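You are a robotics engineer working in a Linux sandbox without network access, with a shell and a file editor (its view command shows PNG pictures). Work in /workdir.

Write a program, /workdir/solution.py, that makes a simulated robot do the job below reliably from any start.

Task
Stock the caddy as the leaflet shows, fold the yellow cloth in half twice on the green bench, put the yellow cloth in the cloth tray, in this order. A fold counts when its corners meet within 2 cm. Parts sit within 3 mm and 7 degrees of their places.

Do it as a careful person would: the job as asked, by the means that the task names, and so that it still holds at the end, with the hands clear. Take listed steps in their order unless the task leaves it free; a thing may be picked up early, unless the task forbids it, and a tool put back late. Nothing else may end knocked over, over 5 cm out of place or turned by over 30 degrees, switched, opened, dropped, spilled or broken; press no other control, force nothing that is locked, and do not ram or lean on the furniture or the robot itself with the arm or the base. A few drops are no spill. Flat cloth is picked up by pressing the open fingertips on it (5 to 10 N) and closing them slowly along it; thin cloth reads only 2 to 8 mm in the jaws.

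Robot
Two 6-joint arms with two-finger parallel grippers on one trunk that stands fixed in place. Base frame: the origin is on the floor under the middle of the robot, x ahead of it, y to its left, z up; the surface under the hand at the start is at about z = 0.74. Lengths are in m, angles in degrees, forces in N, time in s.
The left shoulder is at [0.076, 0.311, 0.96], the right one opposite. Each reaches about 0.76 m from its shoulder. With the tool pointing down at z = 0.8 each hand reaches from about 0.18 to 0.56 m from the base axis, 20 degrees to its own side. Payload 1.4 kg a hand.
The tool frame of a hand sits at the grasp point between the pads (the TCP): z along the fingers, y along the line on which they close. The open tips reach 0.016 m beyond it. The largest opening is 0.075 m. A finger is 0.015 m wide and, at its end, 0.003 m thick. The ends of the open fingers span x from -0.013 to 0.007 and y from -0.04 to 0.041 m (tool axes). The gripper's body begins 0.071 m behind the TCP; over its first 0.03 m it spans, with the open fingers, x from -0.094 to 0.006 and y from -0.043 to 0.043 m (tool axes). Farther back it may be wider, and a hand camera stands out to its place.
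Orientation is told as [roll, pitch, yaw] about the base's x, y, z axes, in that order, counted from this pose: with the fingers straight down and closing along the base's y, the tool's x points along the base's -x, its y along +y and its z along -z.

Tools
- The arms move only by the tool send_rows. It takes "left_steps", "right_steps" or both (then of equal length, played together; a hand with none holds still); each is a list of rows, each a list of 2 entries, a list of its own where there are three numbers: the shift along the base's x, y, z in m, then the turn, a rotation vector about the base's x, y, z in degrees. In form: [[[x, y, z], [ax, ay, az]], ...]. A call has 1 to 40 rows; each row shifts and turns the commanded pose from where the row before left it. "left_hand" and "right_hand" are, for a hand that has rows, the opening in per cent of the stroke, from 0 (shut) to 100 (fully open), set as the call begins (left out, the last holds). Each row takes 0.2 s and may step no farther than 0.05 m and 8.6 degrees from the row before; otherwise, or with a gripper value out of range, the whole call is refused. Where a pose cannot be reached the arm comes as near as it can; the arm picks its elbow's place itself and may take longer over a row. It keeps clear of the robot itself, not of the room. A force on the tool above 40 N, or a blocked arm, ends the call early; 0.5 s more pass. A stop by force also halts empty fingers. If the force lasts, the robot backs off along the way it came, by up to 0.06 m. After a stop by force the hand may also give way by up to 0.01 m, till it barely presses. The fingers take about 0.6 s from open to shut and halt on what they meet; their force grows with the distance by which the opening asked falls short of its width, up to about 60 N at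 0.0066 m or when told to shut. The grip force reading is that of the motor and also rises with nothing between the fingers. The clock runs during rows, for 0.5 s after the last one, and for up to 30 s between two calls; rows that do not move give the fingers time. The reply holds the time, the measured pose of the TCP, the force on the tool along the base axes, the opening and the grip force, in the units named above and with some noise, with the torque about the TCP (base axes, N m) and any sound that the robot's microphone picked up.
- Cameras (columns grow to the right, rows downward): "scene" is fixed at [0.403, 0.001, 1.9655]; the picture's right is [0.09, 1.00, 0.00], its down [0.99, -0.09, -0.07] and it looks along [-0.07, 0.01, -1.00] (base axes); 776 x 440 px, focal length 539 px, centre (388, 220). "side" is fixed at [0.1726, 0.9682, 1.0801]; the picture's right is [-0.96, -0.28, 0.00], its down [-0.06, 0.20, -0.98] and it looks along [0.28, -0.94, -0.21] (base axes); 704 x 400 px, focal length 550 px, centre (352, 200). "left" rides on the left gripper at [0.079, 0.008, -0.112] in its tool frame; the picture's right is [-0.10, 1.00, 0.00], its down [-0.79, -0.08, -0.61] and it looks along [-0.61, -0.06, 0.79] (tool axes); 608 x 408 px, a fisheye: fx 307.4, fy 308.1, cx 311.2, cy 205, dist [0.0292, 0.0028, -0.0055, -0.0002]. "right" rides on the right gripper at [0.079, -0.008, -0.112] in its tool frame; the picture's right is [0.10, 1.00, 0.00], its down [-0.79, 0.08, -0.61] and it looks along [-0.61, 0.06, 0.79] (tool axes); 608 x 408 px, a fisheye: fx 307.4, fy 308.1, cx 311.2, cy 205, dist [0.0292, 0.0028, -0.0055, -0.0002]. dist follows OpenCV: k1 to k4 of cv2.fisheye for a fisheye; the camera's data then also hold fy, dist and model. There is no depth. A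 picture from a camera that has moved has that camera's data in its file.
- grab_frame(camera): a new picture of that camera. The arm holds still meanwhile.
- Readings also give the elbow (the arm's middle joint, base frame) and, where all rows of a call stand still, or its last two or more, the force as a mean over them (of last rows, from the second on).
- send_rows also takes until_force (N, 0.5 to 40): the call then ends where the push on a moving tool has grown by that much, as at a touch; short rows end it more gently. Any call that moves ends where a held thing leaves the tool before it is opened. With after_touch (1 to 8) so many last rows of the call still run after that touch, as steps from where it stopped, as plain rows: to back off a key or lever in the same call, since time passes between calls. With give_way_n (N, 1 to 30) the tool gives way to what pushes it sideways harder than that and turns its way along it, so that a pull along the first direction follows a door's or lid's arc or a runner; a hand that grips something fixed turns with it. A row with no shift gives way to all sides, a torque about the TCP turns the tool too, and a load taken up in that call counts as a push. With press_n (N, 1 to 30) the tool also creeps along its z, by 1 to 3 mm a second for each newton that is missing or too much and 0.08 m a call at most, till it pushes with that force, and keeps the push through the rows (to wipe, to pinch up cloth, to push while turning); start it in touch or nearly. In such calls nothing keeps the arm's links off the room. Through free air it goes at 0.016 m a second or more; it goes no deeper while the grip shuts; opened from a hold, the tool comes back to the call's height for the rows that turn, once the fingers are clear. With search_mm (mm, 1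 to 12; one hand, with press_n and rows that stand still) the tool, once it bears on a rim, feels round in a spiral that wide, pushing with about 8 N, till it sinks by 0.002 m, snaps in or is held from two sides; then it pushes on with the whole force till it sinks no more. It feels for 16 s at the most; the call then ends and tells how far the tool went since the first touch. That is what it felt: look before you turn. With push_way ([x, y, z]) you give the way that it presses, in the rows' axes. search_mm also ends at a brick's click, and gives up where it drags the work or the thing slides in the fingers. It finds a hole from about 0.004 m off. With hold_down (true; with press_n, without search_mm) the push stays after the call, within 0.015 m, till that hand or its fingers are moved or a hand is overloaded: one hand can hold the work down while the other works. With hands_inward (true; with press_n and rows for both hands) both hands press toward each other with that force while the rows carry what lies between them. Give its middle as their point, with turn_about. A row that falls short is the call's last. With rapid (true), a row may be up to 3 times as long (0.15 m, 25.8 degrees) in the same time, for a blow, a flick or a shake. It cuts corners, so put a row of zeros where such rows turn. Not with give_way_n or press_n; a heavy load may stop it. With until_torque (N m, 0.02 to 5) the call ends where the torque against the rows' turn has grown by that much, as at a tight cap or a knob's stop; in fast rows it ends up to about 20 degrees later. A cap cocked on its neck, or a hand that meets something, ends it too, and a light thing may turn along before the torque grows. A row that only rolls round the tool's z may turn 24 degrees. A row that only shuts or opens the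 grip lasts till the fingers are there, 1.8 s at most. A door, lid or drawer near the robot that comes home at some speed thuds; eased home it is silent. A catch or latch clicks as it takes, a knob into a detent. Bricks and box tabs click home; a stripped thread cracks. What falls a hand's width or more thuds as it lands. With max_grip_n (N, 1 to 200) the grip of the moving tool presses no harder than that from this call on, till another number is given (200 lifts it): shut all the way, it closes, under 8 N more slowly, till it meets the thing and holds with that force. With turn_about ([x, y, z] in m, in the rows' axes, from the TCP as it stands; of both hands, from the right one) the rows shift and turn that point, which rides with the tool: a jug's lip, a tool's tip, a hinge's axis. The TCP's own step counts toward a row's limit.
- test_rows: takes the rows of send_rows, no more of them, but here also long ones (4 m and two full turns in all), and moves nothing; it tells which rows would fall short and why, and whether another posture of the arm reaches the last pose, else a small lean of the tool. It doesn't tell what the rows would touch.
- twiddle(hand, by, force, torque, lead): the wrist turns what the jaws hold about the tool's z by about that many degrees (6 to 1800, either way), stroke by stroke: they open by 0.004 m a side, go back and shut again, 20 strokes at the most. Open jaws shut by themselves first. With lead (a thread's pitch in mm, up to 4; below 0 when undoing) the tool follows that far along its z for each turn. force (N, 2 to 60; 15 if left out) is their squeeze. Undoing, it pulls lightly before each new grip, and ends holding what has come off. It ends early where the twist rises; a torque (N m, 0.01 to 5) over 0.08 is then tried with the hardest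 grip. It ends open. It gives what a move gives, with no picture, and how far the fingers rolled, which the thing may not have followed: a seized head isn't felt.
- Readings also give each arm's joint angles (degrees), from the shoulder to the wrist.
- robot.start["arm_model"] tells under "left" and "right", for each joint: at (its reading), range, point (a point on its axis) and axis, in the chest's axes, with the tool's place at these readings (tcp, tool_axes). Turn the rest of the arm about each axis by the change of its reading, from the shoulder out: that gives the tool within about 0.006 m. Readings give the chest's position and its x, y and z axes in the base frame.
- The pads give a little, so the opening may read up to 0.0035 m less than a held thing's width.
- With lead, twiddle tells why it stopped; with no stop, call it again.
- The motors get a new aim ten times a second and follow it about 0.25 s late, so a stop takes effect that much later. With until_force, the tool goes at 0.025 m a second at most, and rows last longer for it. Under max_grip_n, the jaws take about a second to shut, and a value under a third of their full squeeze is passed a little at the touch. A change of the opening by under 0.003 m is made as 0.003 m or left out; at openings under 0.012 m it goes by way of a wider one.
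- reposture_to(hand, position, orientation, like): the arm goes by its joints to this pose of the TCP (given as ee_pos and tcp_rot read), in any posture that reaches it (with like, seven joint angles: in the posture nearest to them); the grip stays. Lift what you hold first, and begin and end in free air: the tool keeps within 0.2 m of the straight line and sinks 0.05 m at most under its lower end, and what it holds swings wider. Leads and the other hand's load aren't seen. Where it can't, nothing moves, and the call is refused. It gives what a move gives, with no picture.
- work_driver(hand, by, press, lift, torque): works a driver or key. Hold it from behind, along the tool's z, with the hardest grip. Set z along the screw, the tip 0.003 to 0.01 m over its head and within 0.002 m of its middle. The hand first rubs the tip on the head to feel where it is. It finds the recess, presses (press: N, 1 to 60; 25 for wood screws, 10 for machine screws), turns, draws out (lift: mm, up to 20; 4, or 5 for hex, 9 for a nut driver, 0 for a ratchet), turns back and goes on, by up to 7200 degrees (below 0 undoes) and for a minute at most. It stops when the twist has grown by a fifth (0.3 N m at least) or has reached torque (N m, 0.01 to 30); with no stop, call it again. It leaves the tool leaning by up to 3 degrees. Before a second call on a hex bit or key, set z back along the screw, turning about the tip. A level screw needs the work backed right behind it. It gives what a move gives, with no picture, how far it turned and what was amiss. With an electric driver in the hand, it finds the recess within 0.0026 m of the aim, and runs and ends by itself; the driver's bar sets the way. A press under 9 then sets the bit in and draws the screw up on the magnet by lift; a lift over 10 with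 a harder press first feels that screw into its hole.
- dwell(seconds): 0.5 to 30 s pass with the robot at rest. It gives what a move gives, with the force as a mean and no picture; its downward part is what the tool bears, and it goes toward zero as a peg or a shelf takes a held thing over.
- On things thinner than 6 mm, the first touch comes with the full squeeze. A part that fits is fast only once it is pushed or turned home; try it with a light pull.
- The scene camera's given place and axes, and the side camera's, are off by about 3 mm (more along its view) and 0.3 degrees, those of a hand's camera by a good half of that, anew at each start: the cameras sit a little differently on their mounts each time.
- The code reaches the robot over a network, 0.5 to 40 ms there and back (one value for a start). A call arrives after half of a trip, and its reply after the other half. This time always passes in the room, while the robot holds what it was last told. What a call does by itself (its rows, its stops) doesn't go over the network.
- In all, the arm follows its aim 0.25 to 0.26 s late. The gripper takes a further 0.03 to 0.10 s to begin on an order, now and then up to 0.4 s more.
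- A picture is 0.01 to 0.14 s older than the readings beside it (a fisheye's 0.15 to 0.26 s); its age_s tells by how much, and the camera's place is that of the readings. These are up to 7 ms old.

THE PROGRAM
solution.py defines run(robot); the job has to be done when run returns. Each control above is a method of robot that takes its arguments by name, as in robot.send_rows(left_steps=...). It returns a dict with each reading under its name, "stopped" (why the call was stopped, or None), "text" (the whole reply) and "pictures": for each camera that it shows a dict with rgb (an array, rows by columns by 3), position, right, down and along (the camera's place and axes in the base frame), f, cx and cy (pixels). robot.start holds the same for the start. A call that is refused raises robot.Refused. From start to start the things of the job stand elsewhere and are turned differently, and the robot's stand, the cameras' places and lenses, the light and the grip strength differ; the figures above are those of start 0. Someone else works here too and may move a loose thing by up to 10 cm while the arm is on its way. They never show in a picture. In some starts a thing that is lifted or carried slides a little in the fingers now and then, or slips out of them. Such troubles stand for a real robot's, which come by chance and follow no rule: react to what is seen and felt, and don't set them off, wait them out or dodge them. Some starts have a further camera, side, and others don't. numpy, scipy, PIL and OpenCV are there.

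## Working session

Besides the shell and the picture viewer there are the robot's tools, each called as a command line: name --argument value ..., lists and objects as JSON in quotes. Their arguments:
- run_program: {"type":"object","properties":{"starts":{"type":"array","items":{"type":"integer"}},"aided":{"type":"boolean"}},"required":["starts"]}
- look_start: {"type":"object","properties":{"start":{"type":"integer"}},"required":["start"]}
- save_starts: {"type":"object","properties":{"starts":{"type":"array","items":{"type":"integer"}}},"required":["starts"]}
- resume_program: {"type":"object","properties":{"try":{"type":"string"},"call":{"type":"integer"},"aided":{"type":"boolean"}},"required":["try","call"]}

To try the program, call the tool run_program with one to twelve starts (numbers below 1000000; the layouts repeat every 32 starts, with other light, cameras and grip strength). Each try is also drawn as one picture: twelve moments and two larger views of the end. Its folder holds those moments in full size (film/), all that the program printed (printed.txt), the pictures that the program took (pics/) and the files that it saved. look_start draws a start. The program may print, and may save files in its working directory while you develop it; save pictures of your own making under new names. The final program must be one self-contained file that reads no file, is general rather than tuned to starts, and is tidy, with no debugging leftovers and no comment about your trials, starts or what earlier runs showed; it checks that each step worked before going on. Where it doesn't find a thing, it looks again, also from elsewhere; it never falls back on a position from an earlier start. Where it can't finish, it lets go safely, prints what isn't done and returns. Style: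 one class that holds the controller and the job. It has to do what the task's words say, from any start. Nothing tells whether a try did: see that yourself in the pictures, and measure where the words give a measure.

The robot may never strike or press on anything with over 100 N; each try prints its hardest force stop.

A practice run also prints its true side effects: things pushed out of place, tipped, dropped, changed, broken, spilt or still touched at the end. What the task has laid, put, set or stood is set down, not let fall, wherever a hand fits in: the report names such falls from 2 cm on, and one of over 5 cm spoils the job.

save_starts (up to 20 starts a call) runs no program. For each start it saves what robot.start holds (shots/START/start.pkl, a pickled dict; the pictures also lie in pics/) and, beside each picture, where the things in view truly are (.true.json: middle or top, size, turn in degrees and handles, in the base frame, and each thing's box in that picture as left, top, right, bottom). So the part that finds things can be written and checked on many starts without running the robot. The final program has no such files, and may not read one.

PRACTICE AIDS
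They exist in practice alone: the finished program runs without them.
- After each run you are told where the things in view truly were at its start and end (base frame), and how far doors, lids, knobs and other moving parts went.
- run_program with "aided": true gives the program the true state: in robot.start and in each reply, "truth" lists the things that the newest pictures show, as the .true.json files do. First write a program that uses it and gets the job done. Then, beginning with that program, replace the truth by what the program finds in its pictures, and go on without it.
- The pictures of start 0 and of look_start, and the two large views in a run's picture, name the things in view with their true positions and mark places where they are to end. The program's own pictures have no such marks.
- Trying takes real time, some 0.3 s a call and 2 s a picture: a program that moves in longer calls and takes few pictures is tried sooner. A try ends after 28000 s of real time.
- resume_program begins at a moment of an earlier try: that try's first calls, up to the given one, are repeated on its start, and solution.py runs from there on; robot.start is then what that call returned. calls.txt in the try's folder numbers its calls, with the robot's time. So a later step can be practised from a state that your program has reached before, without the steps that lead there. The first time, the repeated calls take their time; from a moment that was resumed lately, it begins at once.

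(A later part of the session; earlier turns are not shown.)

```bash
cd /workdir; cat src/c_core.py
```

```text
# ---------------------------------------------------------------- the job

# Standard deviations of an arm's errors: joint offsets, play, sag for each m of lever,
# what wanders with the posture, and the twist of the camera on its mount.
ARM_DOUBT = np.array([[1.6 * DEG] * 6, [0.15 * DEG] * 5 + [0.4 * DEG], [0.01 * DEG] + [2.5 * DEG] * 2 + [6 * DEG] * 3,
                      [0.2 * DEG] * 6, [1.5 * MM] * 3 + [0.2 * DEG] * 3])
USUAL_PLAY = np.array([0.25, 0.1, 0.15, 0.15, 0.2, 0.3]) * DEG
SCENE_DOUBT = np.array([3 * MM, 3 * MM, 6 * MM] + [0.3 * DEG] * 3)
HAND_WEIGHT_AT = np.array([-0.035, 0.0, -0.1])
SHEET = 0.296
ABOUT = pose(rotation=rot_z(np.pi))
TIP = np.array([0.006, 0.0, FINGER_TIP])
P = dict(w=(0.045, 0.045, 0.05), gap=(0.008, 0.008, 0.008), t=(0.002, 0.003, 0.006), f=(7, 12, 10), g=(7.5, 25, 25), stretch=((0.003, 0.01), (0, 0)),
         low=(0.01, 0.015, 0.012), d=(-0.003, -0.003), roll=(15, 20), off=(0.05, 0.07), rel=(0.012, 0.016, 0.03),
         sweep=((0.045, -0.002, 0.015), (0.045, -0.002, 0.01), (0, 0.01, 0)), high=0.07, unroll=12)
STILL = [[0.0] * 3] * 2
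# Grasps as (the fingers' tilt against the item's axis in degrees, how far the TCP stays off that axis in mm).
UPRIGHT_GRASPS = [(tilt, 0) for tilt in (10, 0, 16, 22, 28, 32, 36, 40, 44, 48, 54)]
LYING_GRASPS = [(tilt, back) for back in (2, 6, 10, 14) for tilt in (58, 64, -50, -56, 90, -90)]


class Job:
    """Moves the arms, keeps track of the things, and does the steps of the job.

    A step that goes wrong raises RuntimeError; the loop round it looks again and tries anew.
    """

    def __init__(self, robot):
        self.robot = robot
        sizes = {"scene": 6, **dict.fromkeys(HANDS, ARM_DOUBT.size), **dict.fromkeys(KINDS, 6), "cloth": 12}
        ends = np.cumsum(list(sizes.values()))
        self.slot = {name: slice(end - size, end) for (name, size), end in zip(sizes.items(), ends)}
        self.errors = np.zeros(ends[-1])
        self.doubt = np.diag(np.r_[SCENE_DOUBT, ARM_DOUBT.ravel(), ARM_DOUBT.ravel(), np.zeros(6 * len(KINDS) + 12)] ** 2)
        pictures = robot.start["pictures"]
        self.scene_pose = camera_pose(pictures["scene"])
        self.tone = dict.fromkeys(("scene", *HANDS), np.array([-0.2, -0.18, 4.6], np.float32))
        self.arms, self.things, self.leaflet, self.view, self.overview = {}, {}, None, None, None
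        for hand in HANDS:
            tool = read_tool(robot.start, hand)
            q = inverse(hand, tool)
            self.arms[hand] = Bag(q=q, aim=tool, way=np.zeros(6), slack=np.zeros(6), opening=STROKE,
                                  mount=inv(tool) @ camera_pose(pictures[hand]))
            self.errors[self.slot[hand]].reshape(5, 6)[1] = USUAL_PLAY
            self.note_joints(hand, q)

    # ---- where things are

    def link_error(self, hand, errors, slack, lever):
        offset, play, sag, wander, _ = errors[self.slot[hand]].reshape(5, 6)
        return offset - play * slack + sag * lever + wander

    def joints(self, hand, errors=None):
        """The true joint angles of an arm."""
        arm = self.arms[hand]
        return arm.q + self.link_error(hand, self.errors if errors is None else errors, arm.slack, arm.lever)

    def frame(self, name, errors=None):
        """The true pose of a hand's tool or of a thing; None is the base."""
        errors = self.errors if errors is None else errors
        if name is None:
            return np.eye(4)
        if name in HANDS:
            return forward(name, self.joints(name, errors))
        thing = self.things[name]
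        return self.frame(thing.parent, errors) @ thing.local @ nudge(errors[self.slot[name]])

    def eye(self, camera, errors=None):
        errors = self.errors if errors is None else errors
        mounted = self.scene_pose if camera == "scene" else self.frame(camera, errors) @ self.arms[camera].mount
        return mounted @ nudge(errors[self.slot[camera]][-6:])

    def sensitivity(self, function, *names):
        """How the pose that function makes of the errors twists with each one that bears on the names."""
        columns, names = set(), list(names)
        for name in filter(None, names):
            columns.update(range(len(self.errors))[self.slot[name]])
            names += [self.things[name].parent] if name in self.things else []
        now, matrix = function(self.errors), np.zeros((6, len(self.errors)))
        for column in columns:
            step = inv(now) @ function(self.errors + 1e-6 * (np.arange(len(self.errors)) == column))
            matrix[:, column] = step[[0, 1, 2, 2, 0, 1], [3, 3, 3, 1, 2, 0]] / 1e-6
        return matrix

    def enter(self, name, parent, frame, doubt):
        """Starts afresh on a thing that is at about this pose."""
        slot = self.slot[name]
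        self.things[name] = Bag(parent=parent, local=inv(self.frame(parent)) @ frame)
        self.errors[slot] = self.doubt[slot] = self.doubt[:, slot] = 0
        self.doubt[slot, slot] = doubt

    def attach(self, name, parent):
        """From now on the thing rides with a hand or the caddy, or with None stands on the bench."""
        def local(errors):
            return inv(self.frame(parent, errors)) @ self.frame(name, errors)

        change = np.eye(len(self.errors))
        change[self.slot[name]] = self.sensitivity(local, name, parent)
        self.things[name] = Bag(parent=parent, local=local(self.errors))
        self.errors[self.slot[name]] = 0
        self.doubt = change @ self.doubt @ change.T

    def loosen(self, name, doubt):
        self.doubt[self.slot[name], self.slot[name]] += doubt

    def bodies(self, *but):
        return [(KINDS[name], self.frame(name)) for name in self.things if name not in but]

    def children(self, parent):
        return [name for name, thing in self.things.items() if thing.parent == parent]

    # ---- looking

    def measure(self, camera, name, extra=None):
        """Fits a thing to the newest picture and, if that convinces, learns from it.

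        extra is further doubt about the thing's pose, which is kept only if the fit convinces.
        """
        def relative(errors):
            return inv(self.eye(camera, errors)) @ self.frame(name, errors)

        kind, view, frame = KINDS[name], self.view, self.frame(name)
        view.pose = self.eye(camera)
        sight = apply(inv(frame), view.pose[:3, 3]) - kind.middle
        if norm(project(view, apply(frame, kind.middle)) - view.centre) > 420 or camera in HANDS and norm(sight) > 0.42:
            return None
        extra = np.zeros((6, 6)) if extra is None else extra
        matrix = self.sensitivity(relative, camera, name)
        blur = 0.3 * norm(sight) / view.focal[0]
        flaw = np.diag([blur ** 2] * 3 + [(blur / kind.reach) ** 2] * 3)
        flaw[:3, :3] += np.outer(sight, sight) * (blur / kind.reach) ** 2 * 4
        prior = matrix @ self.doubt @ matrix.T + extra + flaw
        fit = register(view, kind, frame, prior, self.bodies(name))
        if convincing(fit) and fit.surprise < 6:
            self.loosen(name, extra)
            gain = self.doubt @ matrix.T @ inv(prior)
            linear = relative(self.errors) @ nudge(fit.twist)
            self.errors += gain @ fit.twist
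            self.errors += gain @ (difference(relative(self.errors), linear) - flaw @ inv(prior) @ fit.twist)
            self.doubt -= gain @ (prior - fit.covariance) @ gain.T
            self.doubt = (self.doubt + self.doubt.T) / 2
            view.seen[name], view.pose = fit, self.eye(camera)
        return fit

    def look(self, camera):
        """Takes a picture and measures the known things in it. Gives the names of those seen."""
        picture = self.robot.grab_frame(camera=camera)["pictures"][camera]
        if camera in HANDS:
            self.note_joints(camera, inverse(camera, camera_pose(picture) @ inv(self.arms[camera].mount)))
        view = self.view = view_of(picture, self.tone[camera])
        self.tone[camera], view.pose, view.seen, view.camera = view.tone, self.eye(camera), {}, camera
        hulls = [self.leaflet] if camera == "scene" and self.leaflet is not None else []
        for hand, arm in self.arms.items():
            if hand == camera:
                view.shade = 0.8
                own = hand_hulls(arm.gap)
                hulls += [apply(self.frame(hand), hull) for hull in own[:1] + own[len(HAND_BOXES):]]
            else:
                hulls += arm_hulls(hand, self.joints(hand), arm.gap)
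        mask_out(view, hulls)
        for name in KINDS:
            if name in self.things and self.things[name].parent in HANDS:
                self.measure_held(camera, name)
            elif name in self.things and (name != "tray" or camera == "scene"):
                self.measure(camera, name, resting_doubt(self.frame(name), 0.25 * MM, 0.1 * DEG, tipping=0))
        return set(view.seen)

    def measure_held(self, camera, name):
        """Measures a thing in the fingers, allowing for ever larger slides until a fit convinces."""
        if camera != self.things[name].parent:
            return
        closing = self.frame(name)[:3, :3].T @ self.frame(camera)[:3, 1]
        grip = apply(inv(self.frame(name)), self.frame(camera)[:3, 3])
        pivoting = np.r_[np.cross(grip, closing), closing]
        for slide, swing in ((0.5 * MM, 0.7 * DEG), (4 * MM, 4 * DEG), (8 * MM, 10 * DEG)):
            extra = np.diag(np.square([0.3 * slide] * 2 + [slide] + [0.2 * swing] * 3))
            self.measure(camera, name, extra + np.outer(pivoting, pivoting) * swing ** 2)
            if name in self.view.seen:
                return

    def find(self, name, within=None, lying=False, better_than=0.0):
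        """Searches the newest picture for a thing on the bench: everywhere, or within a distance of its last place."""
        step = (8 if name in ("caddy", "tray") else 5) * MM
        if within is not None:
            places = apply(self.frame(name), KINDS[name].middle)[:2] + lattice(*[np.arange(-within, within, step)] * 2)
        else:
            places = lattice(np.arange(0.18, 0.82, step), np.arange(-0.78 if name == "tray" else -0.2, 0.75, step))
        if self.leaflet is not None:
            behind = unit(self.leaflet[2] - self.leaflet[0])[:2]
            places = places[(places - self.leaflet[0, :2]) @ behind < -0.01]
        fit = detect(self.view, KINDS[name], places, self.bodies(name, *self.children(name)), lying)
        if fit is None or fit.quality < better_than:
            return False
        yaw = 0 if KINDS[name].round and not lying else 5 * DEG
        self.enter(name, None, fit.pose, resting_doubt(fit.pose, 10 * MM, yaw))
        self.measure(self.view.camera, name)
        return True

    # ---- moving

    def note_joints(self, hand, q, turned_at=None):
        """Takes in a new reading of the motors; turned_at is where each one last set out in its present way."""
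        arm, wander = self.arms[hand], self.slot[hand].start + 18 + np.arange(6)
        play = np.maximum(self.errors[self.slot[hand]][6:12], 0.1 * DEG)
        since, slack = turned_at or (arm.q, arm.slack)
        kept = np.exp(-norm(q - arm.q) / (30 * DEG))
        self.errors[wander] *= kept
        self.doubt[wander] *= kept
        self.doubt[:, wander] *= kept
        self.doubt[wander, wander] += (1 - kept ** 2) * ARM_DOUBT[3] ** 2 + (0.05 * DEG) ** 2
        arm.q, arm.slack = q, np.clip(slack + (q - since) / play, -1, 1)
        arm.lever = -levers(hand, q, HAND_WEIGHT_AT)[:, 2]
        arm.gap = getattr(arm, "gap", STROKE)

    def note_reply(self, reply, turned_at=None):
        for hand, arm in self.arms.items():
            self.note_joints(hand, inverse(hand, read_tool(reply, hand)), (turned_at or {}).get(hand))
            arm.gap, arm.force = reply[hand + "_finger_gap"], np.array(reply[hand + "_ft_force"])

    def take_aim(self, hand):
        """Makes the commanded pose, which is unknown at first and after a stop, the present one."""
        arm = self.arms[hand]
        arm.aim = forward(hand, arm.q)
        angles = Rotation.from_matrix(arm.aim[:3, :3] @ FINGERS_DOWN).as_euler("xyz", degrees=True)
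        try:
            self.note_reply(self.robot.reposture_to(hand=hand, position=arm.aim[:3, 3].tolist(), orientation=angles.tolist()))
        except self.robot.Refused:
            pass

    def send(self, rows, turned_at=None, **options):
        """Plays rows, given for each hand. A call that ends early is a setback."""
        for first in range(0, len(next(iter(rows.values()))), 40):
            reply = self.robot.send_rows(**{hand + "_steps": steps[first:first + 40] for hand, steps in rows.items()},
                                         **options)
            trouble = reply["stopped"] or next((line for line in reply["text"].split("\n") if "out of reach" in line), None)
            if trouble:
                self.note_reply(reply)
                for hand in rows:
                    self.take_aim(hand)
                raise RuntimeError(trouble)
        self.note_reply(reply, turned_at)

    def follow(self, paths, pace=0.04, push=None, pushing=False, settle=1, **options):
        """Moves the hands together through equally many true joint angles, by at most pace in a row.

        The commands lead the joints by their friction and play. push is a force, and the point
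        in the tool's frame where it acts, that the hands are to bear on something at the end.
        """
        aims, turned_at = {}, {}
        for hand, path in paths.items():
            arm, before = self.arms[hand], self.joints(hand)
            since, slack, aims[hand] = arm.q.copy(), arm.slack.copy(), [arm.aim]
            for q in path:
                way = np.clip(arm.way + (q - before) / (0.08 * DEG), -1, 1)
                motors = q - self.link_error(hand, self.errors, way, -levers(hand, q, HAND_WEIGHT_AT)[:, 2])
                turning = (way * arm.way < 0) & (q is not path[0])
                since[turning], slack[turning] = (before - q + motors)[turning], arm.way[turning]
                arm.way, before = way, q
                lead = JOINT_LAG * way
                if push is not None and (pushing or q is path[-1]):
                    lead = lead + levers(hand, q, push[1]) @ push[0] / JOINT_STIFFNESS
                aims[hand].append(forward(hand, motors + lead))
            arm.aim, turned_at[hand] = aims[hand][-1], (since, slack)
        rows = {hand: [] for hand in paths}
        for k in range(len(next(iter(paths.values())))):
            steps = {hand: row_between(aims[hand][k], aims[hand][k + 1]) for hand in paths}
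            count = int(max(max(norm(shift) / pace, norm(spin) / 8) for shift, spin in steps.values())) + 1
            for hand, step in steps.items():
                rows[hand] += [(step / count).tolist()] * count
        self.send({hand: steps + [STILL] * settle for hand, steps in rows.items()}, turned_at, **options)

    def move(self, goals, **options):
        """Moves the hands straight to true poses."""
        count = int(max(norm(goal[:3, 3] - self.frame(hand)[:3, 3]) for hand, goal in goals.items()) / 0.03) + 1
        self.follow({hand: straight(hand, self.frame(hand), goal, count) for hand, goal in goals.items()}, **options)

    def grip(self, openings, force=200, rows=2):
        for hand, opening in openings.items():
            self.arms[hand].opening = min(opening, STROKE)
        self.send({hand: [STILL] * rows for hand in openings}, max_grip_n=force,
                  **{hand + "_hand": 100 * self.arms[hand].opening / STROKE for hand in openings})

    def obstacles(self, *but):
        """Points on everything that stands on the bench."""
        points = [apply(self.frame(name), KINDS[name].points) for name, thing in self.things.items()
                  if name not in but and thing.parent not in HANDS]
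        if self.leaflet is not None:
            points += [midpoints(low, high, 0.02) for low, high in
                       zip(np.linspace(*self.leaflet[:2], 22), np.linspace(*self.leaflet[2:], 22))]
        return np.concatenate(points + [np.zeros((1, 3))])

    def room(self, hand, tool, obstacles):
        """The clearance of a hand, and of what it carries, at a pose."""
        near = obstacles[norm(obstacles - tool[:3, 3], axis=1) < 0.22]
        gaps = [hand_distance(apply(inv(tool), near), self.arms[hand].gap).min(initial=1),
                apply(tool, HAND_CORNERS)[:, 2].min() - TABLE]
        for name in self.children(hand):
            carried = tool @ inv(self.frame(hand)) @ self.frame(name)
            gaps += [distance(KINDS[name].shape, apply(inv(carried), near)).min(initial=1),
                     apply(carried, KINDS[name].points)[:, 2].min() - TABLE]
        return min(gaps)

    def way_to(self, hand, goal):
        """Joint angles up from here, across as low as is clear of the things, and down to the goal."""
        start, obstacles, best = self.frame(hand), self.obstacles(), None
        for height in np.arange(min(start[2, 3], goal[2, 3]), 1.06, 0.02):
            ends = [shifted(end, max(height - end[2, 3], 0) * UP) for end in (start, goal)]
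            first, last = (inverse(hand, end) for end in ends)
            across = np.linspace(first, last, int(abs(last - first).max() / (5 * DEG)) + 2)
            tools = [forward(hand, q) for q in across]
            spare = min(min(self.room(hand, tool, obstacles) - 0.022, body_margin(hand, tool) + 0.005) for tool in tools)
            if best is None or spare > best[0]:
                rise = straight(hand, start, ends[0]) if height > start[2, 3] else []
                descent = straight(hand, ends[1], goal) if height > goal[2, 3] else []
                best = spare, rise + list(across[1:]) + descent
            if spare > 0:
                break
        return best[1]

    def travel(self, goals):
        """Takes the hands to true poses over everything that stands in between."""
        paths = {hand: self.way_to(hand, goal) for hand, goal in goals.items()}
        count = max(len(path) for path in paths.values())
        self.follow({hand: path + [path[-1].copy() for _ in range(count - len(path))] for hand, path in paths.items()})

    def park(self, *hands):
        """Draws the hands back beside the shoulders: out of the scene camera's way, yet clear of the wall on the right."""
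        headings = {"left": 80 * DEG, "right": -52 * DEG}
        self.travel({hand: pose(SHOULDER[hand] + 0.23 * heading_vector(headings[hand]) + 0.02 * UP,
                                leaning(headings[hand], 10 * DEG)) for hand in hands})

    def peer(self, hand, place, side=0.0):
        """Looks at a place on the bench from above, with the fingers just beyond it and out of the way."""
        toward = place - SHOULDER[hand]
        tilt, short = (np.interp(norm(toward[:2]), (0.42, 0.62), span) for span in ((10 * DEG, 30 * DEG), (0.03, 0.12)))
        heading = bearing(toward) + side
        position = SHOULDER[hand] + np.clip(norm(toward[:2]) - short, 0.25, 0.55) * heading_vector(heading) - 0.04 * UP
        self.travel({hand: pose(position, leaning(heading, tilt))})
        return self.look(hand)
```

```bash
cd /workdir; cat src/e_cloth.py
```

```text
    # ---- seeing the cloth
    # Its corners are numbered anticlockwise from the near right one, and edge k runs from corner k to the next.

    def corners(self, errors=None):
        return self.cloth + (self.errors if errors is None else errors)[self.slot["cloth"]].reshape(4, 3)

    def place_cloth(self, corners, together, apart):
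        """Starts afresh on corners that are about here, with the doubt about all together and about each."""
        slot, self.cloth = self.slot["cloth"], corners
        self.errors[slot] = self.doubt[slot] = self.doubt[:, slot] = 0
        self.doubt[slot, slot] = np.kron(together ** 2 + apart ** 2 * np.eye(4), np.diag([1, 1, 0]))

    def sight_cloth(self, near=range(4), roughness=MM):
        """Learns from the outline near some corners in the newest picture. Gives the (corner, edge) pairs seen."""
        def offsets(errors, rays):
            eye = self.eye(camera, errors)
            rays = rays @ eye[:3, :3].T
            points = eye[:3, 3] + rays * (TABLE + MM - eye[2, 3]) / rays[..., 2:]
            return apply(inv(self.edge_frame(self.corners(errors), edge, corner)), points)

        camera, seen = self.view.camera, set()
        mask_out(self.view, [apply(frame, lattice(*np.c_[-kind.half, kind.half], (0, kind.height))) for kind, frame in self.bodies()])
        patch = cloth_patch(self.view)
        if patch is None:
            return seen
        rays, normals = apply(inv(self.view.pose), patch.rim[patch.free]), patch.normals[patch.free]
        for span, corner, way in itertools.product(((0.045, 0.09), (0.006, 0.045)), near, (1, -1)):
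            edge = (corner - (way < 0)) % 4
            out, along, _ = offsets(self.errors, rays).T
            facing = normals @ self.edge_frame(self.corners(), edge, corner)[:3, 0] > 0.85
            piece = np.flatnonzero(facing & (way * along > span[0]) & (way * along < span[1]) & (abs(out) < 0.07))
            if len(piece) < 6:
                continue
            piece = piece[abs(out[piece] - np.sort(out[piece])[len(piece) // 2]) < 4 * MM]
            ray = rays[piece].mean(0)
            slope = self.sensitivity(lambda errors: pose(offsets(errors, ray)), camera, "cloth")[0]
            noise = roughness + 0.025 * abs(along[piece].mean()) + 0.5 * norm(ray) / self.view.focal[0]
            spread, miss = slope @ self.doubt @ slope + noise ** 2, offsets(self.errors, ray)[0]
            if len(piece) >= 6 and miss ** 2 < 16 * spread:
                gain = self.doubt @ slope / spread
                self.errors -= gain * miss
                self.doubt -= np.outer(gain, gain) * spread
                seen.add((corner, edge))
        self.say("SIGHT", camera, sorted(seen), *[self.corners()[k, :2] * 1000 for k in near], "z %.1f" % (1000 * (self.eye(camera) - self.view.pose)[2, 3]))
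        return seen

    def survey_cloth(self, roughness=MM):
        for _ in range(3):
            self.look_from_above()
            patch = cloth_patch(self.view)
            if patch is not None:
                self.place_cloth(corners_of(patch), 0, 0.02)
                self.sight_cloth(roughness=roughness)
                return self.corners()
        raise RuntimeError("the cloth is nowhere to be seen")

    # ---- handling the cloth
    # An edge's frame lies on the bench at one of that edge's corners, with its x pointing off the cloth.

    @staticmethod
    def edge_frame(corners, edge, corner):
        return pose(corners[corner], rot_z(bearing(corners[(edge + 1) % 4] - corners[edge]) - np.pi / 2))

    @staticmethod
    def edge_hold(edge, corner, inset, heading, tilt, roll=0):
        """A hold on an edge, some way from one of its corners; its grasp is the tool's pose in the edge's frame."""
        way = 1 if corner == edge else -1
        grasp = pose((0, way * inset, 0), leaning(way * heading * DEG, tilt * DEG)) @ pose(-TIP)
        return Bag(edge=edge, corner=corner, partner=(corner - way) % 4, way=way, grasp=grasp, laying=grasp, roll=roll)

    def held_frame(self, hold, corners=None):
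        return self.edge_frame(self.corners() if corners is None else corners, hold.edge, hold.corner)

    def partner_frame(self, hold, corners=None):
        return self.edge_frame(self.corners() if corners is None else corners, (hold.edge + 2) % 4, hold.partner)

    @staticmethod
    def course(edge, *stations):
        """Poses of the held edge through stations: how far in from a frame, how high, and how far rolled inward."""
        stations = np.array(stations, float)
        steps = [np.linspace(start, end, int(norm((end - start) * (1, 1, 0.003)) / 0.025) + 2)[1:]
                 for start, end in zip(stations, stations[1:])]
        return [edge @ pose((-inward, 0, height), rot_y(roll * DEG)) for inward, height, roll in np.concatenate([stations[:1], *steps])]

    def bench_cost(self):
        """A function that tells how badly the cloth would lie on a rectangle, given by a frame and its spans."""
        floor, things = room_map(self.overview, "bench", "yellow"), cKDTree(self.obstacles()[:, :2])

        def cost(frame, xs, ys):
            points = apply(frame, lattice(np.linspace(*xs, 9), np.linspace(*ys, 11), [0]))
            room = min(floor(points).min() + 0.01, things.query(points[:, :2])[0].min())
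            return (max(0.015 - room, 0) / 0.007) ** 2

        return cost

    @staticmethod
    def course_strain(hand, tools, obstacles):
        strain = 0
        for tool in tools:
            strain += strain_of(hand, shifted(tool, 6 * MM * UP), 0.03, obstacles) / len(tools)
            if strain == np.inf:
                break
        return strain

    def rise(self, hands, height=0.07):
        self.move({hand: shifted(self.frame(hand), height * UP) for hand in hands}, pace=0.02)

    def carry(self, tools, **options):
        """Moves the hands together through lists of poses."""
        self.follow({hand: [inverse(hand, tool) for tool in tools[hand]] for hand in tools}, **options)

    @staticmethod
    def astride(stage, opening=None):
        """The pose in which an edge is pinched: one fingertip at the edge, the other farther in."""
        wide = P["w"][stage]
        opening = opening or wide
        lean = min(np.arcsin(P["t"][stage] / opening), 14 * DEG)
        return pose((P["gap"][stage] - (wide - opening) / 2, 0, 0), rot_y(lean)) @ pose((-opening / 2, 0, 0))

    def pinch(self, holds, stage):
        def goals(height, opening=None):
            return {hand: shifted(self.held_frame(hold) @ self.astride(stage, opening) @ hold.grasp, height * UP) for hand, hold in holds.items()}

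        self.grip(dict.fromkeys(holds, P["w"][stage]))
        self.travel(goals(0.11))
        for height in (0.05, 0.02, None):
            for hand in holds:
                self.look(hand)
                self.sight_cloth(roughness=(1, 2.5, 3.5)[stage] * MM)
            if height:
                self.move(goals(height), pace=0.02)
        push = (-P["f"][stage] * UP, TIP)
        self.move(goals(0), pace=0.006, push=push, settle=2)
        self.say("TOUCH", *[(apply(self.frame(hand), [TIP + (0, side * P["w"][stage] / 2, 0) for side in (-1, 1)])[:, 2] - TABLE) * 1000 for hand in holds])
        self.grip(dict.fromkeys(holds, 0), force=P["g"][stage], rows=12 if P["g"][stage] < 8 else 6)
        soft = {hand: self.arms[hand].gap for hand in holds}
        self.grip(dict.fromkeys(holds, 0))
        self.say("PINCH", *["%s soft %.1f firm %.1f %s" % (hand, soft[hand] * 1000, self.arms[hand].gap * 1000, self.arms[hand].force) for hand in holds])
        self.cl("pinched", *holds)

    def fold_legs(self, hold, stage, corners=None):
        """The tool's poses over the top of a fold, down, onto the cloth, and along it to stroke the edge flat."""
        depth, low, roll = P["w"][stage] - P["gap"][stage] + P["d"][stage], P["low"][stage], hold.roll
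        out, up, aside = P["sweep"][stage]
        stations = [(0.175, 0.145, 0), (0.165, 0.115, 0.2 * roll), (0.13, 0.1, 0.5 * roll), (depth + 0.045, 0.055, 0.8 * roll),
                    (depth + 0.012, low + 0.012, roll), (depth, low, roll), (depth - out, low + up, roll - P["unroll"])]
        slack, taut = P["stretch"][stage]
        legs = []
        for first, last, spread in ((stage, 2, (slack, slack)), (2, 3, (slack, slack)), (3, 5, (slack, taut)), (5, 6, (taut, taut + aside))):
            frames = self.course(self.partner_frame(hold, corners), *stations[first:last + 1])
            legs.append([frame @ pose((0, hold.way * shift, 0)) @ ABOUT @ hold.laying
                         for frame, shift in zip(frames, np.linspace(*spread, len(frames)))])
        return legs

    def fold_strain(self, hand, hold, corners, drawn, stage, obstacles):
        legs = self.fold_legs(hold, stage, drawn)
        return self.course_strain(hand, [legs[3][0], legs[3][-1], self.held_frame(hold, corners) @ self.astride(stage) @ hold.grasp, legs[0][0]], obstacles)

    def fold(self, holds, stage, drawn=None):
        """Turns an edge over onto the opposite one, which is first drawn along to where the corners drawn lie."""
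        self.pinch(holds, stage)
        tools = {}
        for hand, hold in holds.items():
            lift = self.course(self.held_frame(hold), (P["w"][stage] / 2 - P["gap"][stage] + 0.005, 0.018, 0), (0.045, 0.06, 0))
            lift, top = [frame @ hold.grasp for frame in lift], self.fold_legs(hold, stage, drawn)[0]
            tools[hand] = lift + [blend(lift[-1], top[0], k / 8) for k in range(1, 8)] + top
        self.carry(tools, pace=0.015)
        self.cl("lifted", *holds)
        self.place_cloth(self.corners() if drawn is None else drawn, 0.02, 0.008)
        for leg in (1, 2):
            for hand, hold in holds.items():
                self.look(hand)
                self.sight_cloth([(hold.edge + 2) % 4, (hold.edge + 3) % 4], (1, 2.5)[stage] * MM)
            self.cl("apex")
            self.carry({hand: self.fold_legs(hold, stage)[leg][1:] for hand, hold in holds.items()}, pace=0.015)
            self.loosen("cloth", np.diag([3 * MM, 3 * MM, 0] * 4) ** 2)
        self.cl("laid", *holds)
        self.grip(dict.fromkeys(holds, P["rel"][stage]), rows=3)
        self.carry({hand: self.fold_legs(hold, stage)[3][1:] for hand, hold in holds.items()}, pace=0.012)
        self.rise(holds, 0.04)
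        self.cl("swept", *holds)

    def fold_once(self):
        corners = self.survey_cloth()
        for hand in HANDS:
            for side in (0.25, -0.25):
                self.peer(hand, (corners[1] + corners[2] + corners.mean(0)) / 3, side)
                self.sight_cloth()
            self.park(hand)
        corners, cost, obstacles, best, ends = self.corners(), self.bench_cost(), self.obstacles(), Bag(strain=np.inf), []
        near = self.edge_frame(corners, 3, 3) @ pose((0, SHEET / 2, 0)) @ ABOUT
        for drag, aside, share in itertools.product(np.arange(0, 0.3, 0.02), np.arange(-0.08, 0.09, 0.02), (0, 0.5, 1)):
            end = near @ pose((SHEET - drag, aside * min(drag / 0.15, 1), 0), rot_z(-share * min(drag / 0.15, 1) * bearing(near[:, 0])))
            ends.append((cost(end, (-0.17, 0.01), (-SHEET / 2, SHEET / 2)) + (norm(end[:2, 3] - (0.43, -0.07)) / 0.08) ** 2
                         + (bearing(end[:, 0]) / 0.25) ** 2 + (aside / 0.08) ** 2 + share ** 2 / 2, end))
        for strain, end in sorted(ends, key=lambda option: option[0])[:25]:
            drawn, holds = apply(end, SHEET * np.array([[-1, -0.5, 0], [0, -0.5, 0], [0, 0.5, 0], [-1, 0.5, 0]])), {}
            for hand, corner in zip(HANDS, (3, 0)):
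                if strain < best.strain:
                    options = [self.edge_hold(3, corner, P["off"][0], 90, 2 + 330 * P["off"][0] + more, roll=P["roll"][0] - less)
                               for less in (0, 10) for more in (0, 6, 12)]
                    strains = [k / 2 + self.fold_strain(hand, hold, corners, drawn, 0, obstacles) for k, hold in enumerate(options)]
                    strain, holds[hand] = strain + min(strains), options[np.argmin(strains)]
            if strain < best.strain:
                best = Bag(strain=strain, drawn=drawn, holds=holds)
        if best.strain == np.inf:
            raise RuntimeError("there is no room to fold the cloth")
        self.say("PLAN1 %.1f" % best.strain, best.drawn[1:3, :2].ravel() * 1000, [(round(np.arccos(-h.grasp[2, 2]) / DEG), h.roll) for h in best.holds.values()])
        self.fold(best.holds, 0, best.drawn)

    def fold_twice(self):
        corners, obstacles, best = self.survey_cloth(2.5 * MM), self.obstacles(), Bag(strain=np.inf)
        self.cl("FOLD1")
        for (edge, corner), hand, first, last, roll in itertools.product(((2, 2), (0, 1)), HANDS, (0, 10, 20), (0, 10, 20, 30, 40), (20, 10, 0, -10, -20)):
            hold = self.edge_hold(edge, corner, P["off"][1], -90, first)
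            hold.laying, hold.roll = self.edge_hold(edge, corner, P["off"][1], -90, last).grasp, roll
            strain = (first / 15) ** 2 + ((last - first) / 15) ** 2 + ((roll - P["roll"][1]) / 20) ** 2 + 40 * (edge == 2) + (hand == "left")
            if strain < best.strain:
                strain += self.fold_strain(hand, hold, corners, corners, 1, obstacles)
            if strain < best.strain:
                best = Bag(strain=strain, hold=hold, hand=hand, tilt=(first, last, roll))
        if best.strain == np.inf:
            raise RuntimeError("there is no room to fold the cloth")
        self.say("PLAN2 %.1f" % best.strain, best.hand, best.hold.edge, best.tilt)
        self.fold({best.hand: best.hold}, 1)

    def stow_cloth(self):
        corners, obstacles = self.survey_cloth(3.5 * MM), self.obstacles()
        self.cl("FOLD2")
        depth, best, high = P["w"][2] / 2 - P["gap"][2], Bag(strain=np.inf), P["high"]
        last = [(0.03, 0.035, 0), (0, P["low"][2], 0)]
        if high > 0.15:
            first, second = [(depth, 0.02, 0), (0.06, 0.11, 0), (0.12, high, 0)], [(0.145, high, 0), (0.145, 0.14, 0), (0.11, 0.095, 0), *last]
        else:
            first, second = [(depth, 0.02, 0), (depth, high, 0)], [(0.25, high, 0), (0.1, high, 0), *last]
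        for quarter, tilt in itertools.product(range(4), (0, 10, 20, 30, 40)):
            hold = self.edge_hold(0, 1, norm(corners[1] - corners[0]) / 2, -90, tilt)
            start, tray = self.held_frame(hold), self.frame("tray") @ pose(4 * MM * UP, rot_z(quarter * np.pi / 2))
            end = tray @ pose((0.068, -hold.grasp[1, 3] + hold.grasp[1, :3] @ -TIP, 0))
            lift, down = self.course(start, *first), self.course(end, *second)
            strain = self.course_strain("right", [frame @ hold.grasp for frame in (start @ self.astride(2), lift[-1], down[0], down[-1])], obstacles) + (tilt / 20) ** 2
            strain += norm(turn_vector(lift[-1][:3, :3].T @ down[0][:3, :3])) ** 2 * 3
            if strain < best.strain:
                best = Bag(strain=strain, end=end, hold=hold, lift=lift, down=down, info=(quarter, tilt), start=start)
        if best.strain == np.inf:
            raise RuntimeError("there is no way to the tray")
        self.say("PLAN3 %.1f" % best.strain, best.info)
        self.pinch({"right": best.hold}, 2)
        lift = [self.held_frame(best.hold) @ inv(best.start) @ frame @ best.hold.grasp for frame in best.lift]
        down = [frame @ best.hold.grasp for frame in best.down]
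        self.carry({"right": lift}, pace=0.015)
        self.cl("lifted", "right")
        self.carry({"right": [blend(lift[-1], down[0], k / 10) for k in range(1, 11)]}, pace=0.02, settle=3)
        self.cl("over", "right")
        self.carry({"right": down}, pace=0.015)
        self.cl("laid", "right")
        self.grip({"right": P["rel"][2]}, rows=3)
        self.rise(["right"], 0.05)
```

```bash
cd /workdir; cat src/b_vision.py
```

```text
# ---------------------------------------------------------------- pictures

# A tone is (log red/green, log blue/green, log brightness), each less that of the bench. A colour is
# a streak in the first two, from its pale end to its deep one, with a width and a range of brightness.
COLOURS = {
    "bench": ((0, 0), (0, 0), 0.07, -0.8, 0.35), "grey": ((0.2, 0.11), (0.25, 0.21), 0.07, -1.5, 1.3),
    "white": ((0.2, 0.11), (0.23, 0.2), 0.1, 0.2, 1.5), "label": ((0.19, 0.07), (0.13, 0.31), 0.09, -0.8, 0.4),
    "black": ((0.07, 0.04), (0.25, 0.11), 0.17, -3, -0.65), "murky": ((0.02, -0.04), (0.42, -0.19), 0.12, -1.9, -0.6),
    "brown": ((0.35, -0.04), (0.74, -0.34), 0.13, -2, -0.45), "yellow": ((0.32, -0.42), (0.34, -0.9), 0.17, -1, 0.7),
    "orange": ((0.7, -0.28), (0.9, -1.0), 0.14, -0.9, 0.6), "red": ((0.72, -0.02), (1.27, -0.16), 0.15, -1.8, 0.1),
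    "purple": ((0.16, 0.3), (0.54, 0.81), 0.11, -1.6, -0.3), "blue": ((-0.06, 0.45), (-0.38, 0.91), 0.17, -1.5, 0.4),
    "green": ((-0.22, -0.14), (-0.58, -0.39), 0.11, -1.2, 0.3),
}


def likeness(tones, colour, shade=0.0):
    """How well tones match a colour, from 0 to 1. shade is how much darker it may be than in the open."""
    pale, deep, width, darkest, brightest = COLOURS[colour]
    red, blue, light = tones[..., 0] - pale[0], tones[..., 1] - pale[1], tones[..., 2]
    dr, db = deep[0] - pale[0], deep[1] - pale[1]
    depth = np.clip((red * dr + blue * db) / (dr ** 2 + db ** 2 + 1e-9), 0, 1)
    aside = np.maximum(np.hypot(red - depth * dr, blue - depth * db) - width, 0)
    return np.exp(-((aside / 0.04) ** 2 + ((light - np.clip(light, darkest - shade, brightest)) / 0.15) ** 2) / 2)


def camera_pose(picture):
    return pose(picture["position"], Rotation.from_matrix(
        np.array([picture["right"], picture["down"], picture["along"]]).T).as_matrix())


def view_of(picture, usual_tone):
    """A picture made ready for measuring. usual_tone stands in where little of the bench shows."""
    rgb = picture["rgb"].astype(np.float32)
    logs = np.log(cv2.GaussianBlur(rgb, (0, 0), 0.8) + 8)
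    tones = np.dstack([logs[..., 0] - logs[..., 1], logs[..., 2] - logs[..., 1], logs.mean(2)])
    bench = (tones[..., 0] < -0.1) & (tones[..., 0] > -0.42) & (tones[..., 1] < 0.02) & (tones[..., 2] > 3.5)
    tone = np.median(tones[bench], 0) if bench.sum() > 4000 else usual_tone
    tones -= tone
    weight, light = (cv2.blur(cv2.blur(layer.astype(np.float32), (61, 61)), (61, 61))
                     for layer in (bench, bench * tones[..., 2]))
    tones[..., 2] -= light / (weight + 0.01)
    return Bag(image=cv2.GaussianBlur(np.log(rgb + 20), (0, 0), 0.6), tones=tones, tone=tone,
               clear=np.ones(bench.shape, np.uint8), pose=camera_pose(picture), shade=0.0,
               focal=np.array([picture["f"], picture.get("fy", picture["f"])]),
               centre=np.array([picture["cx"], picture["cy"]]),
               fisheye=np.array(picture["dist"]) if picture.get("model") == "fisheye" else None)


def pixels(view, points):
    """Where points, given in the camera's axes, show in its picture."""
    if view.fisheye is None:
        return points[..., :2] / np.maximum(points[..., 2:], 1e-3) * view.focal + view.centre
    aside = np.maximum(np.hypot(points[..., 0], points[..., 1]), 1e-9)
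    angle = np.minimum(np.arctan2(aside, points[..., 2]), 1.5)
    bent = angle * np.polyval([*view.fisheye[::-1], 1], angle ** 2)
    return points[..., :2] * (bent / aside)[..., None] * view.focal + view.centre


def project(view, points):
    return pixels(view, apply(inv(view.pose), points))


def sample(image, spots):
    """The image's values at pixel positions of any shape; zero outside it."""
    flat = spots.reshape(-1, 2).astype(np.float32)
    padded = np.resize(flat, (len(flat) // 1024 + 1, 1024, 2)) if len(flat) else np.zeros((1, 1024, 2), np.float32)
    values = cv2.remap(image, padded, None, cv2.INTER_LINEAR).reshape(-1, *image.shape[2:])
    return values[:len(flat)].reshape(spots.shape[:-1] + image.shape[2:])


def mask_out(view, hulls):
    """Marks the picture's rim and what lies behind convex pieces, given by their corners, as not clear."""
    for corners in hulls:
        points = corners[:, None] + np.linspace(0, 1, 7)[:, None, None, None] * (corners - corners[:, None])
        points = apply(inv(view.pose), points.reshape(-1, 3))
        points = points[unit(points)[:, 2] > 0.3]
        if len(points):
            cv2.fillConvexPoly(view.clear, cv2.convexHull(pixels(view, points).astype(np.int32)), 0)
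    if view.fisheye is not None:
        view.clear &= cv2.circle(np.zeros_like(view.clear), tuple(int(c) for c in view.centre), 340, 1, -1)
    view.clear = cv2.erode(view.clear, np.ones((9, 9), np.uint8), borderValue=0)


def colour_support(view, kind, points, normals, shifts=0, seen=True):
    """How well the colours agree with a kind whose skin lies at points, which may hold many placings."""
    spots = project(view, points) + shifts
    weights = np.maximum((unit(view.pose[:3, 3] - points) * normals).sum(-1) - 0.15, 0) * seen
    total = weights.sum(-1) + 1e-6
    weights = weights * sample(view.clear, spots)
    tones = sample(view.tones, spots)
    matches, shares = [], []
    for colour, band in kind.bands:
        area = weights[..., band].sum(-1)
        matches.append((weights[..., band] * likeness(tones[..., band, :], colour, view.shade)).sum(-1) / (area + 1e-6))
        shares.append(np.minimum(area / total, 0.15) + 1e-6)
    logs = (np.log(np.array(matches) + 0.1) * shares).sum(0) / np.sum(shares, 0)
    return (np.exp(logs) - 0.1) * np.minimum(weights.sum(-1) / total / 0.3, 1)


def contrast(change):
    """The size of a change in the log image, counting colour more than brightness."""
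    light = change.mean(-1, keepdims=True)
    return np.sqrt(light[..., 0] ** 2 + 3 * ((change - light) ** 2).sum(-1))


def firmness(slope):
    return slope ** 2 / (slope ** 2 + 0.04 ** 2)


def visible_edges(view, kind, frame, others):
    """The visible edge points in the kind's frame, their pixels, their normals there, and the share in view."""
    eye = view.pose[:3, 3]
    step = 4 * norm(eye - apply(frame, kind.middle)) / view.focal[0]
    points, directions = edges(kind.shape, apply(inv(frame), eye), max(step, kind.reach / 25))
    own = ~hidden(apply(frame, points), eye, [(kind, frame)])
    points, directions = points[own], directions[own]
    spots = project(view, apply(frame, points))
    along = unit(project(view, apply(frame, points + 1e-4 * directions)) - spots)
    keep = sample(view.clear, spots) > 0
    keep[keep] = ~hidden(apply(frame, points[keep]), eye, others)
    return points[keep], spots[keep], along[keep, ::-1] * (-1, 1), keep.sum() / max(len(keep), 1)


def nearest_edges(offsets, slopes, expected, spread):
    """On each profile across an edge, the firm step nearest to where it is expected, and its weight."""
    peaks = (slopes[:, 1:-1] >= slopes[:, :-2]) & (slopes[:, 1:-1] > slopes[:, 2:])
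    merit = peaks * firmness(slopes[:, 1:-1]) * np.exp(-0.5 * ((offsets[1:-1] - expected[:, None]) / spread) ** 2)
    row, best = np.arange(len(slopes)), merit.argmax(1)
    before, top, after = (slopes[row, best + k] for k in range(3))
    fine = np.clip(0.25 * (before - after) / np.minimum(before - 2 * top + after, -1e-9), -0.25, 0.25)
    return offsets[best + 1] + fine, merit[row, best]


def best_shift(view, kind, frame, spots, normals, radius):
    """The shift in the picture, within a radius, at which a kind's edges and colours agree best."""
    span = np.arange(-radius, radius + 0.1, max(1.0, radius / 24))
    shifts = lattice(span, span)
    shifts = shifts[norm(shifts, axis=1) <= radius, None]
    few = slice(None, None, len(spots) // 150 + 1)
    at, across = spots[few] + shifts, normals[few]
    support = firmness(contrast(sample(view.image, at + across) - sample(view.image, at - across)) / 2)
    merit = (support * sample(view.clear, at)).mean(1) * (1 - 0.2 * (norm(shifts[:, 0], axis=1) / radius) ** 2)
    likely = np.argsort(-merit)[:150]
    colours = colour_support(view, kind, apply(frame, kind.points), kind.normals @ frame[:3, :3].T, shifts[likely])
    return shifts[likely[np.argmax(merit[likely] * (0.3 + colours))], 0]


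def register(view, kind, frame, covariance, others):
    """Fits a kind's edges to the picture, starting from a pose with the covariance of its twist.

    Gives None if too little of it would show; else the twist found, its covariance, the share
    of the thing that is in view, and how well its edges and colours agree with the picture.
    """
    twist, information, offsets = np.zeros(6), inv(covariance), np.arange(-7, 7.1, 0.5)
    for stage, spread in enumerate((None, 2.5, 1.6, 1.0)):
        placed = frame @ nudge(twist)
        points, spots, normals, share = visible_edges(view, kind, placed, others)
        if len(points) < 10 or share < 0.15:
            return None
        moved = [project(view, apply(frame @ nudge(twist + step), points)) for step in 1e-5 * np.eye(6)]
        jacobian = np.stack([((there - spots) * normals).sum(1) / 1e-5 for there in moved], 1)
        if stage == 0:
            radius = 3.5 * np.sqrt(np.percentile(((jacobian @ covariance) * jacobian).sum(1), 80))
            if radius > 3:
                shift = best_shift(view, kind, placed, spots, normals, min(radius, 60))
                weighted = jacobian.T / len(points)
                twist = np.linalg.solve(information + weighted @ jacobian, weighted @ (normals @ shift))
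            continue
        line = spots[:, None] + np.arange(-7.5, 7.6, 0.5)[:, None] * normals[:, None]
        beside = normals[:, None, ::-1] * (-1, 1)
        profile = sum(sample(view.image, line + k * beside) for k in (-1.5, 0, 1.5)) / 3
        slopes, start = contrast(profile[:, 2:] - profile[:, :-2]), twist
        for _ in range(3):
            found, weights = nearest_edges(offsets, slopes, jacobian @ (twist - start), spread)
            weighted = jacobian.T * weights
            posterior = inv(information + weighted @ jacobian)
            twist = posterior @ weighted @ (found + jacobian @ start)
    placed = frame @ nudge(twist)
    points = apply(placed, kind.points)
    colours = colour_support(view, kind, points, kind.normals @ placed[:3, :3].T,
                             seen=~hidden(points, view.pose[:3, 3], others))
    return Bag(twist=twist, covariance=posterior, pose=placed, share=share, edges=weights.mean(),
               quality=weights.mean() * np.sqrt(max(colours, 0)), surprise=np.sqrt(twist @ information @ twist))


def convincing(fit, least=0.33):
    return fit is not None and fit.edges > 0.42 and fit.quality > least


def resting(kind, lying):
    """A kind's poses on the bench about the vertical through its middle: upright, or on its side."""
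    if not lying:
        yaws = [0] if kind.round else np.arange(0, 90 if kind is TRAY else 180, 7.5) * DEG
        return [pose(TABLE * UP, rot_z(yaw)) for yaw in yaws]
    return [pose((TABLE + kind.half[0]) * UP, rot_z(yaw) @ rot_y(np.pi / 2)) @ pose(-kind.middle[2] * UP)
            for yaw in np.arange(0, 360, 12) * DEG]


def resting_doubt(frame, shift, yaw, tipping=0.2 * DEG):
    """The covariance of the twist of a thing that rests on the bench, but only roughly at this pose."""
    axes = np.kron(np.eye(2), frame[:3, :3])
    return axes.T @ np.diag(np.square([shift, shift, 0.08 * tipping, tipping, tipping, yaw])) @ axes


def on_bench(view, points):
    """The share of the clear ones among points, along their last axis but one, that show bench or cloth."""
    spots = project(view, points)
    clear, tones = sample(view.clear, spots), sample(view.tones, spots)
    return (clear * np.maximum(likeness(tones, "bench"), likeness(tones, "yellow"))).sum(-1) / (clear.sum(-1) + 1)


def detect(view, kind, places, others, lying=False):
    """The best convincing fit of a kind that rests on the bench near any of the places, or None."""
    large = kind in (CADDY, TRAY)
    offsets = np.c_[places, np.zeros(len(places))]
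    radius = kind.reach if lying else norm(kind.half) if not kind.round else kind.half[0]
    ring = np.array([heading_vector(angle) for angle in np.arange(0, 360, 18) * DEG])
    surround = np.minimum(on_bench(view, offsets[:, None] + (radius + 10 * MM) * ring + TABLE * UP) / 0.55, 1)
    core = offsets[:, None] + 0.6 * kind.half.min() * ring[::4] + TABLE * UP
    core = core + UP * (kind.half[0] if lying else kind.middle[2] * np.linspace(0.5, 1.8, 5)[:, None])
    promising = (surround > 0.5) & (on_bench(view, core) < (0.3 if large else 0.7))
    offsets, surround = offsets[promising], surround[promising]
    few = np.random.default_rng(0).permutation(len(kind.points))[:50 if large else 140]
    sketch = Bag(bands=[(colour, band[few]) for colour, band in kind.bands])
    frames, merits, fits = resting(kind, lying), [], []
    for frame in frames:
        merits.append(surround * colour_support(view, sketch, apply(frame, kind.points[few]) + offsets[:, None],
                                                kind.normals[few] @ frame[:3, :3].T))
        if not lying and not kind.round:
            margin = apply(frame, loop(kind.shape[0], 16 * MM, 0, kind.reach / 3)[0])
            merits[-1] *= 0.5 + 0.5 * on_bench(view, margin + offsets[:, None])
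    merits = np.array(merits)
    for _ in range(6):
        if merits.size == 0 or merits.max() < 0.2:
            break
        which, where = np.unravel_index(merits.argmax(), merits.shape)
        merits[:, norm(offsets - offsets[where], axis=1) < 0.3 * kind.reach] = 0
        for spin in (0, 180) if kind is CADDY else (0,) if kind.round else (0, -15, 15, -30, 30):
            frame = pose(offsets[where], rot_z(spin * DEG)) @ frames[which]
            yaw = 0.01 * DEG if kind.round and not lying else 6 * DEG
            fit = register(view, kind, frame, resting_doubt(frame, 4 * MM, yaw), others)
            if convincing(fit, 0.47) and fit.share > 0.4 and not overlaps(kind, fit.pose, others):
                fits.append(fit)
    return max(fits, key=lambda fit: fit.quality, default=None)


def overlaps(kind, frame, others):
    middle = apply(frame, kind.middle)
    return any((abs(apply(inv(there), middle)[:2]) < other.half + 0.4 * kind.half.min()).all()
               and abs(apply(inv(there), middle)[2]) < other.height + 0.04 for other, there in others)


def table_map(view, layer, height=TABLE, cell=CELL):
    """A layer of the picture laid out on a level plane, and the place of each of its cells."""
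    xs, ys = np.arange(0.1, 1.1, cell), np.arange(-0.85, 0.85, cell)
    places = lattice(xs, ys, [height]).reshape(len(xs), len(ys), 3)
    return sample(layer.astype(np.float32), project(view, places)), places


def room_map(view, *colours):
    """A function that tells how far places lie within the part of the bench that shows these colours; outside, below 0."""
    layer, places = table_map(view, np.max([likeness(view.tones, colour) for colour in colours], 0) * view.clear)
    inside = cv2.medianBlur((layer > 0.15).astype(np.uint8), 5)
    depth = CELL * (cv2.distanceTransform(inside, cv2.DIST_L2, 5) - cv2.distanceTransform(1 - inside, cv2.DIST_L2, 5))
    return lambda points: sample(depth, (points[..., 1::-1] - places[0, 0, 1::-1]) / CELL)


def largest_patch(mask):
    count, labels, stats, _ = cv2.connectedComponentsWithStats(mask.astype(np.uint8))
    return labels == 1 + stats[1:, cv2.CC_STAT_AREA].argmax() if count > 1 else np.zeros(mask.shape, bool)


def find_leaflet(view, others):
    """The four corners of the leaflet that leans back behind the work, foot first, or None."""
    paper, places = table_map(view, likeness(view.tones, "white") * view.clear)
    bench = largest_patch(table_map(view, likeness(view.tones, "bench"))[0] > 0.5).astype(np.uint8)
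    cv2.fillConvexPoly(bench, cv2.convexHull(cv2.findNonZero(bench)), 1)
    paper = (paper > 0.3) & (places[..., 0] > 0.56) & (bench > 0)
    for kind, frame in others:
        paper &= (abs(apply(inv(frame), places)[..., :2]) > kind.half + 0.012).any(-1)
    paper = largest_patch(cv2.morphologyEx(paper.astype(np.uint8), cv2.MORPH_CLOSE, np.ones((5, 5), np.uint8)))
    if paper.sum() < 300:
        return None
    hull = cv2.approxPolyDP(cv2.convexHull(places[paper][:, :2].astype(np.float32)), 0.008, True)[:, 0]
    sides = [(a, b) for a, b in zip(hull, np.roll(hull, -1, 0)) if a[1] - b[1] > max(1.7 * abs(a[0] - b[0]), 0.12)]
    if not sides:
        return None
    foot = np.c_[np.array(min(sides, key=lambda side: side[0][0] + side[1][0])), [TABLE] * 2]
    return np.r_[foot, foot + 0.125 * np.cross(UP, unit(foot[1] - foot[0])) + 0.265 * UP]


def cloth_patch(view):
    """The yellow cloth on the bench: its area, the points of its outline with their normals, and which are in clear view."""
    cell = CELL / 2
    yellow, places = table_map(view, likeness(view.tones, "yellow", view.shade), TABLE + MM, cell)
    clear = table_map(view, view.clear, TABLE + MM, cell)[0] > 0.99
    patch = cv2.morphologyEx(((yellow > 0.5) & clear).astype(np.uint8), cv2.MORPH_CLOSE, np.ones((3, 3), np.uint8))
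    contours = cv2.findContours(patch, cv2.RETR_EXTERNAL, cv2.CHAIN_APPROX_NONE)[0]
    areas = np.array([cv2.contourArea(contour) * cell ** 2 for contour in contours])
    if areas.max(initial=0) < 0.001:
        return None
    kept = np.flatnonzero(areas > (0.5 if view.fisheye is None else 0.05) * areas.max())
    columns, rows = np.concatenate([contours[k][:, 0] for k in kept]).T
    free = cv2.erode(clear.astype(np.uint8), np.ones((5, 5), np.uint8))[rows, columns] > 0
    slopes = np.gradient(cv2.GaussianBlur(patch.astype(np.float32), (0, 0), 2))
    normals = -unit(np.c_[slopes[0][rows, columns], slopes[1][rows, columns], np.zeros(len(rows))])
    return Bag(area=areas[kept].sum(), rim=places[rows, columns] + cell / 2 * normals, normals=normals, free=free)


def corners_of(patch):
    """The corners of the box round a patch of cloth, anticlockwise from the near right one."""
    box = np.c_[cv2.boxPoints(cv2.minAreaRect(patch.rim[:, :2].astype(np.float32))), [TABLE] * 4]
    return box[np.argsort([wrap(bearing(corner - box.mean(0))) for corner in box])]
```

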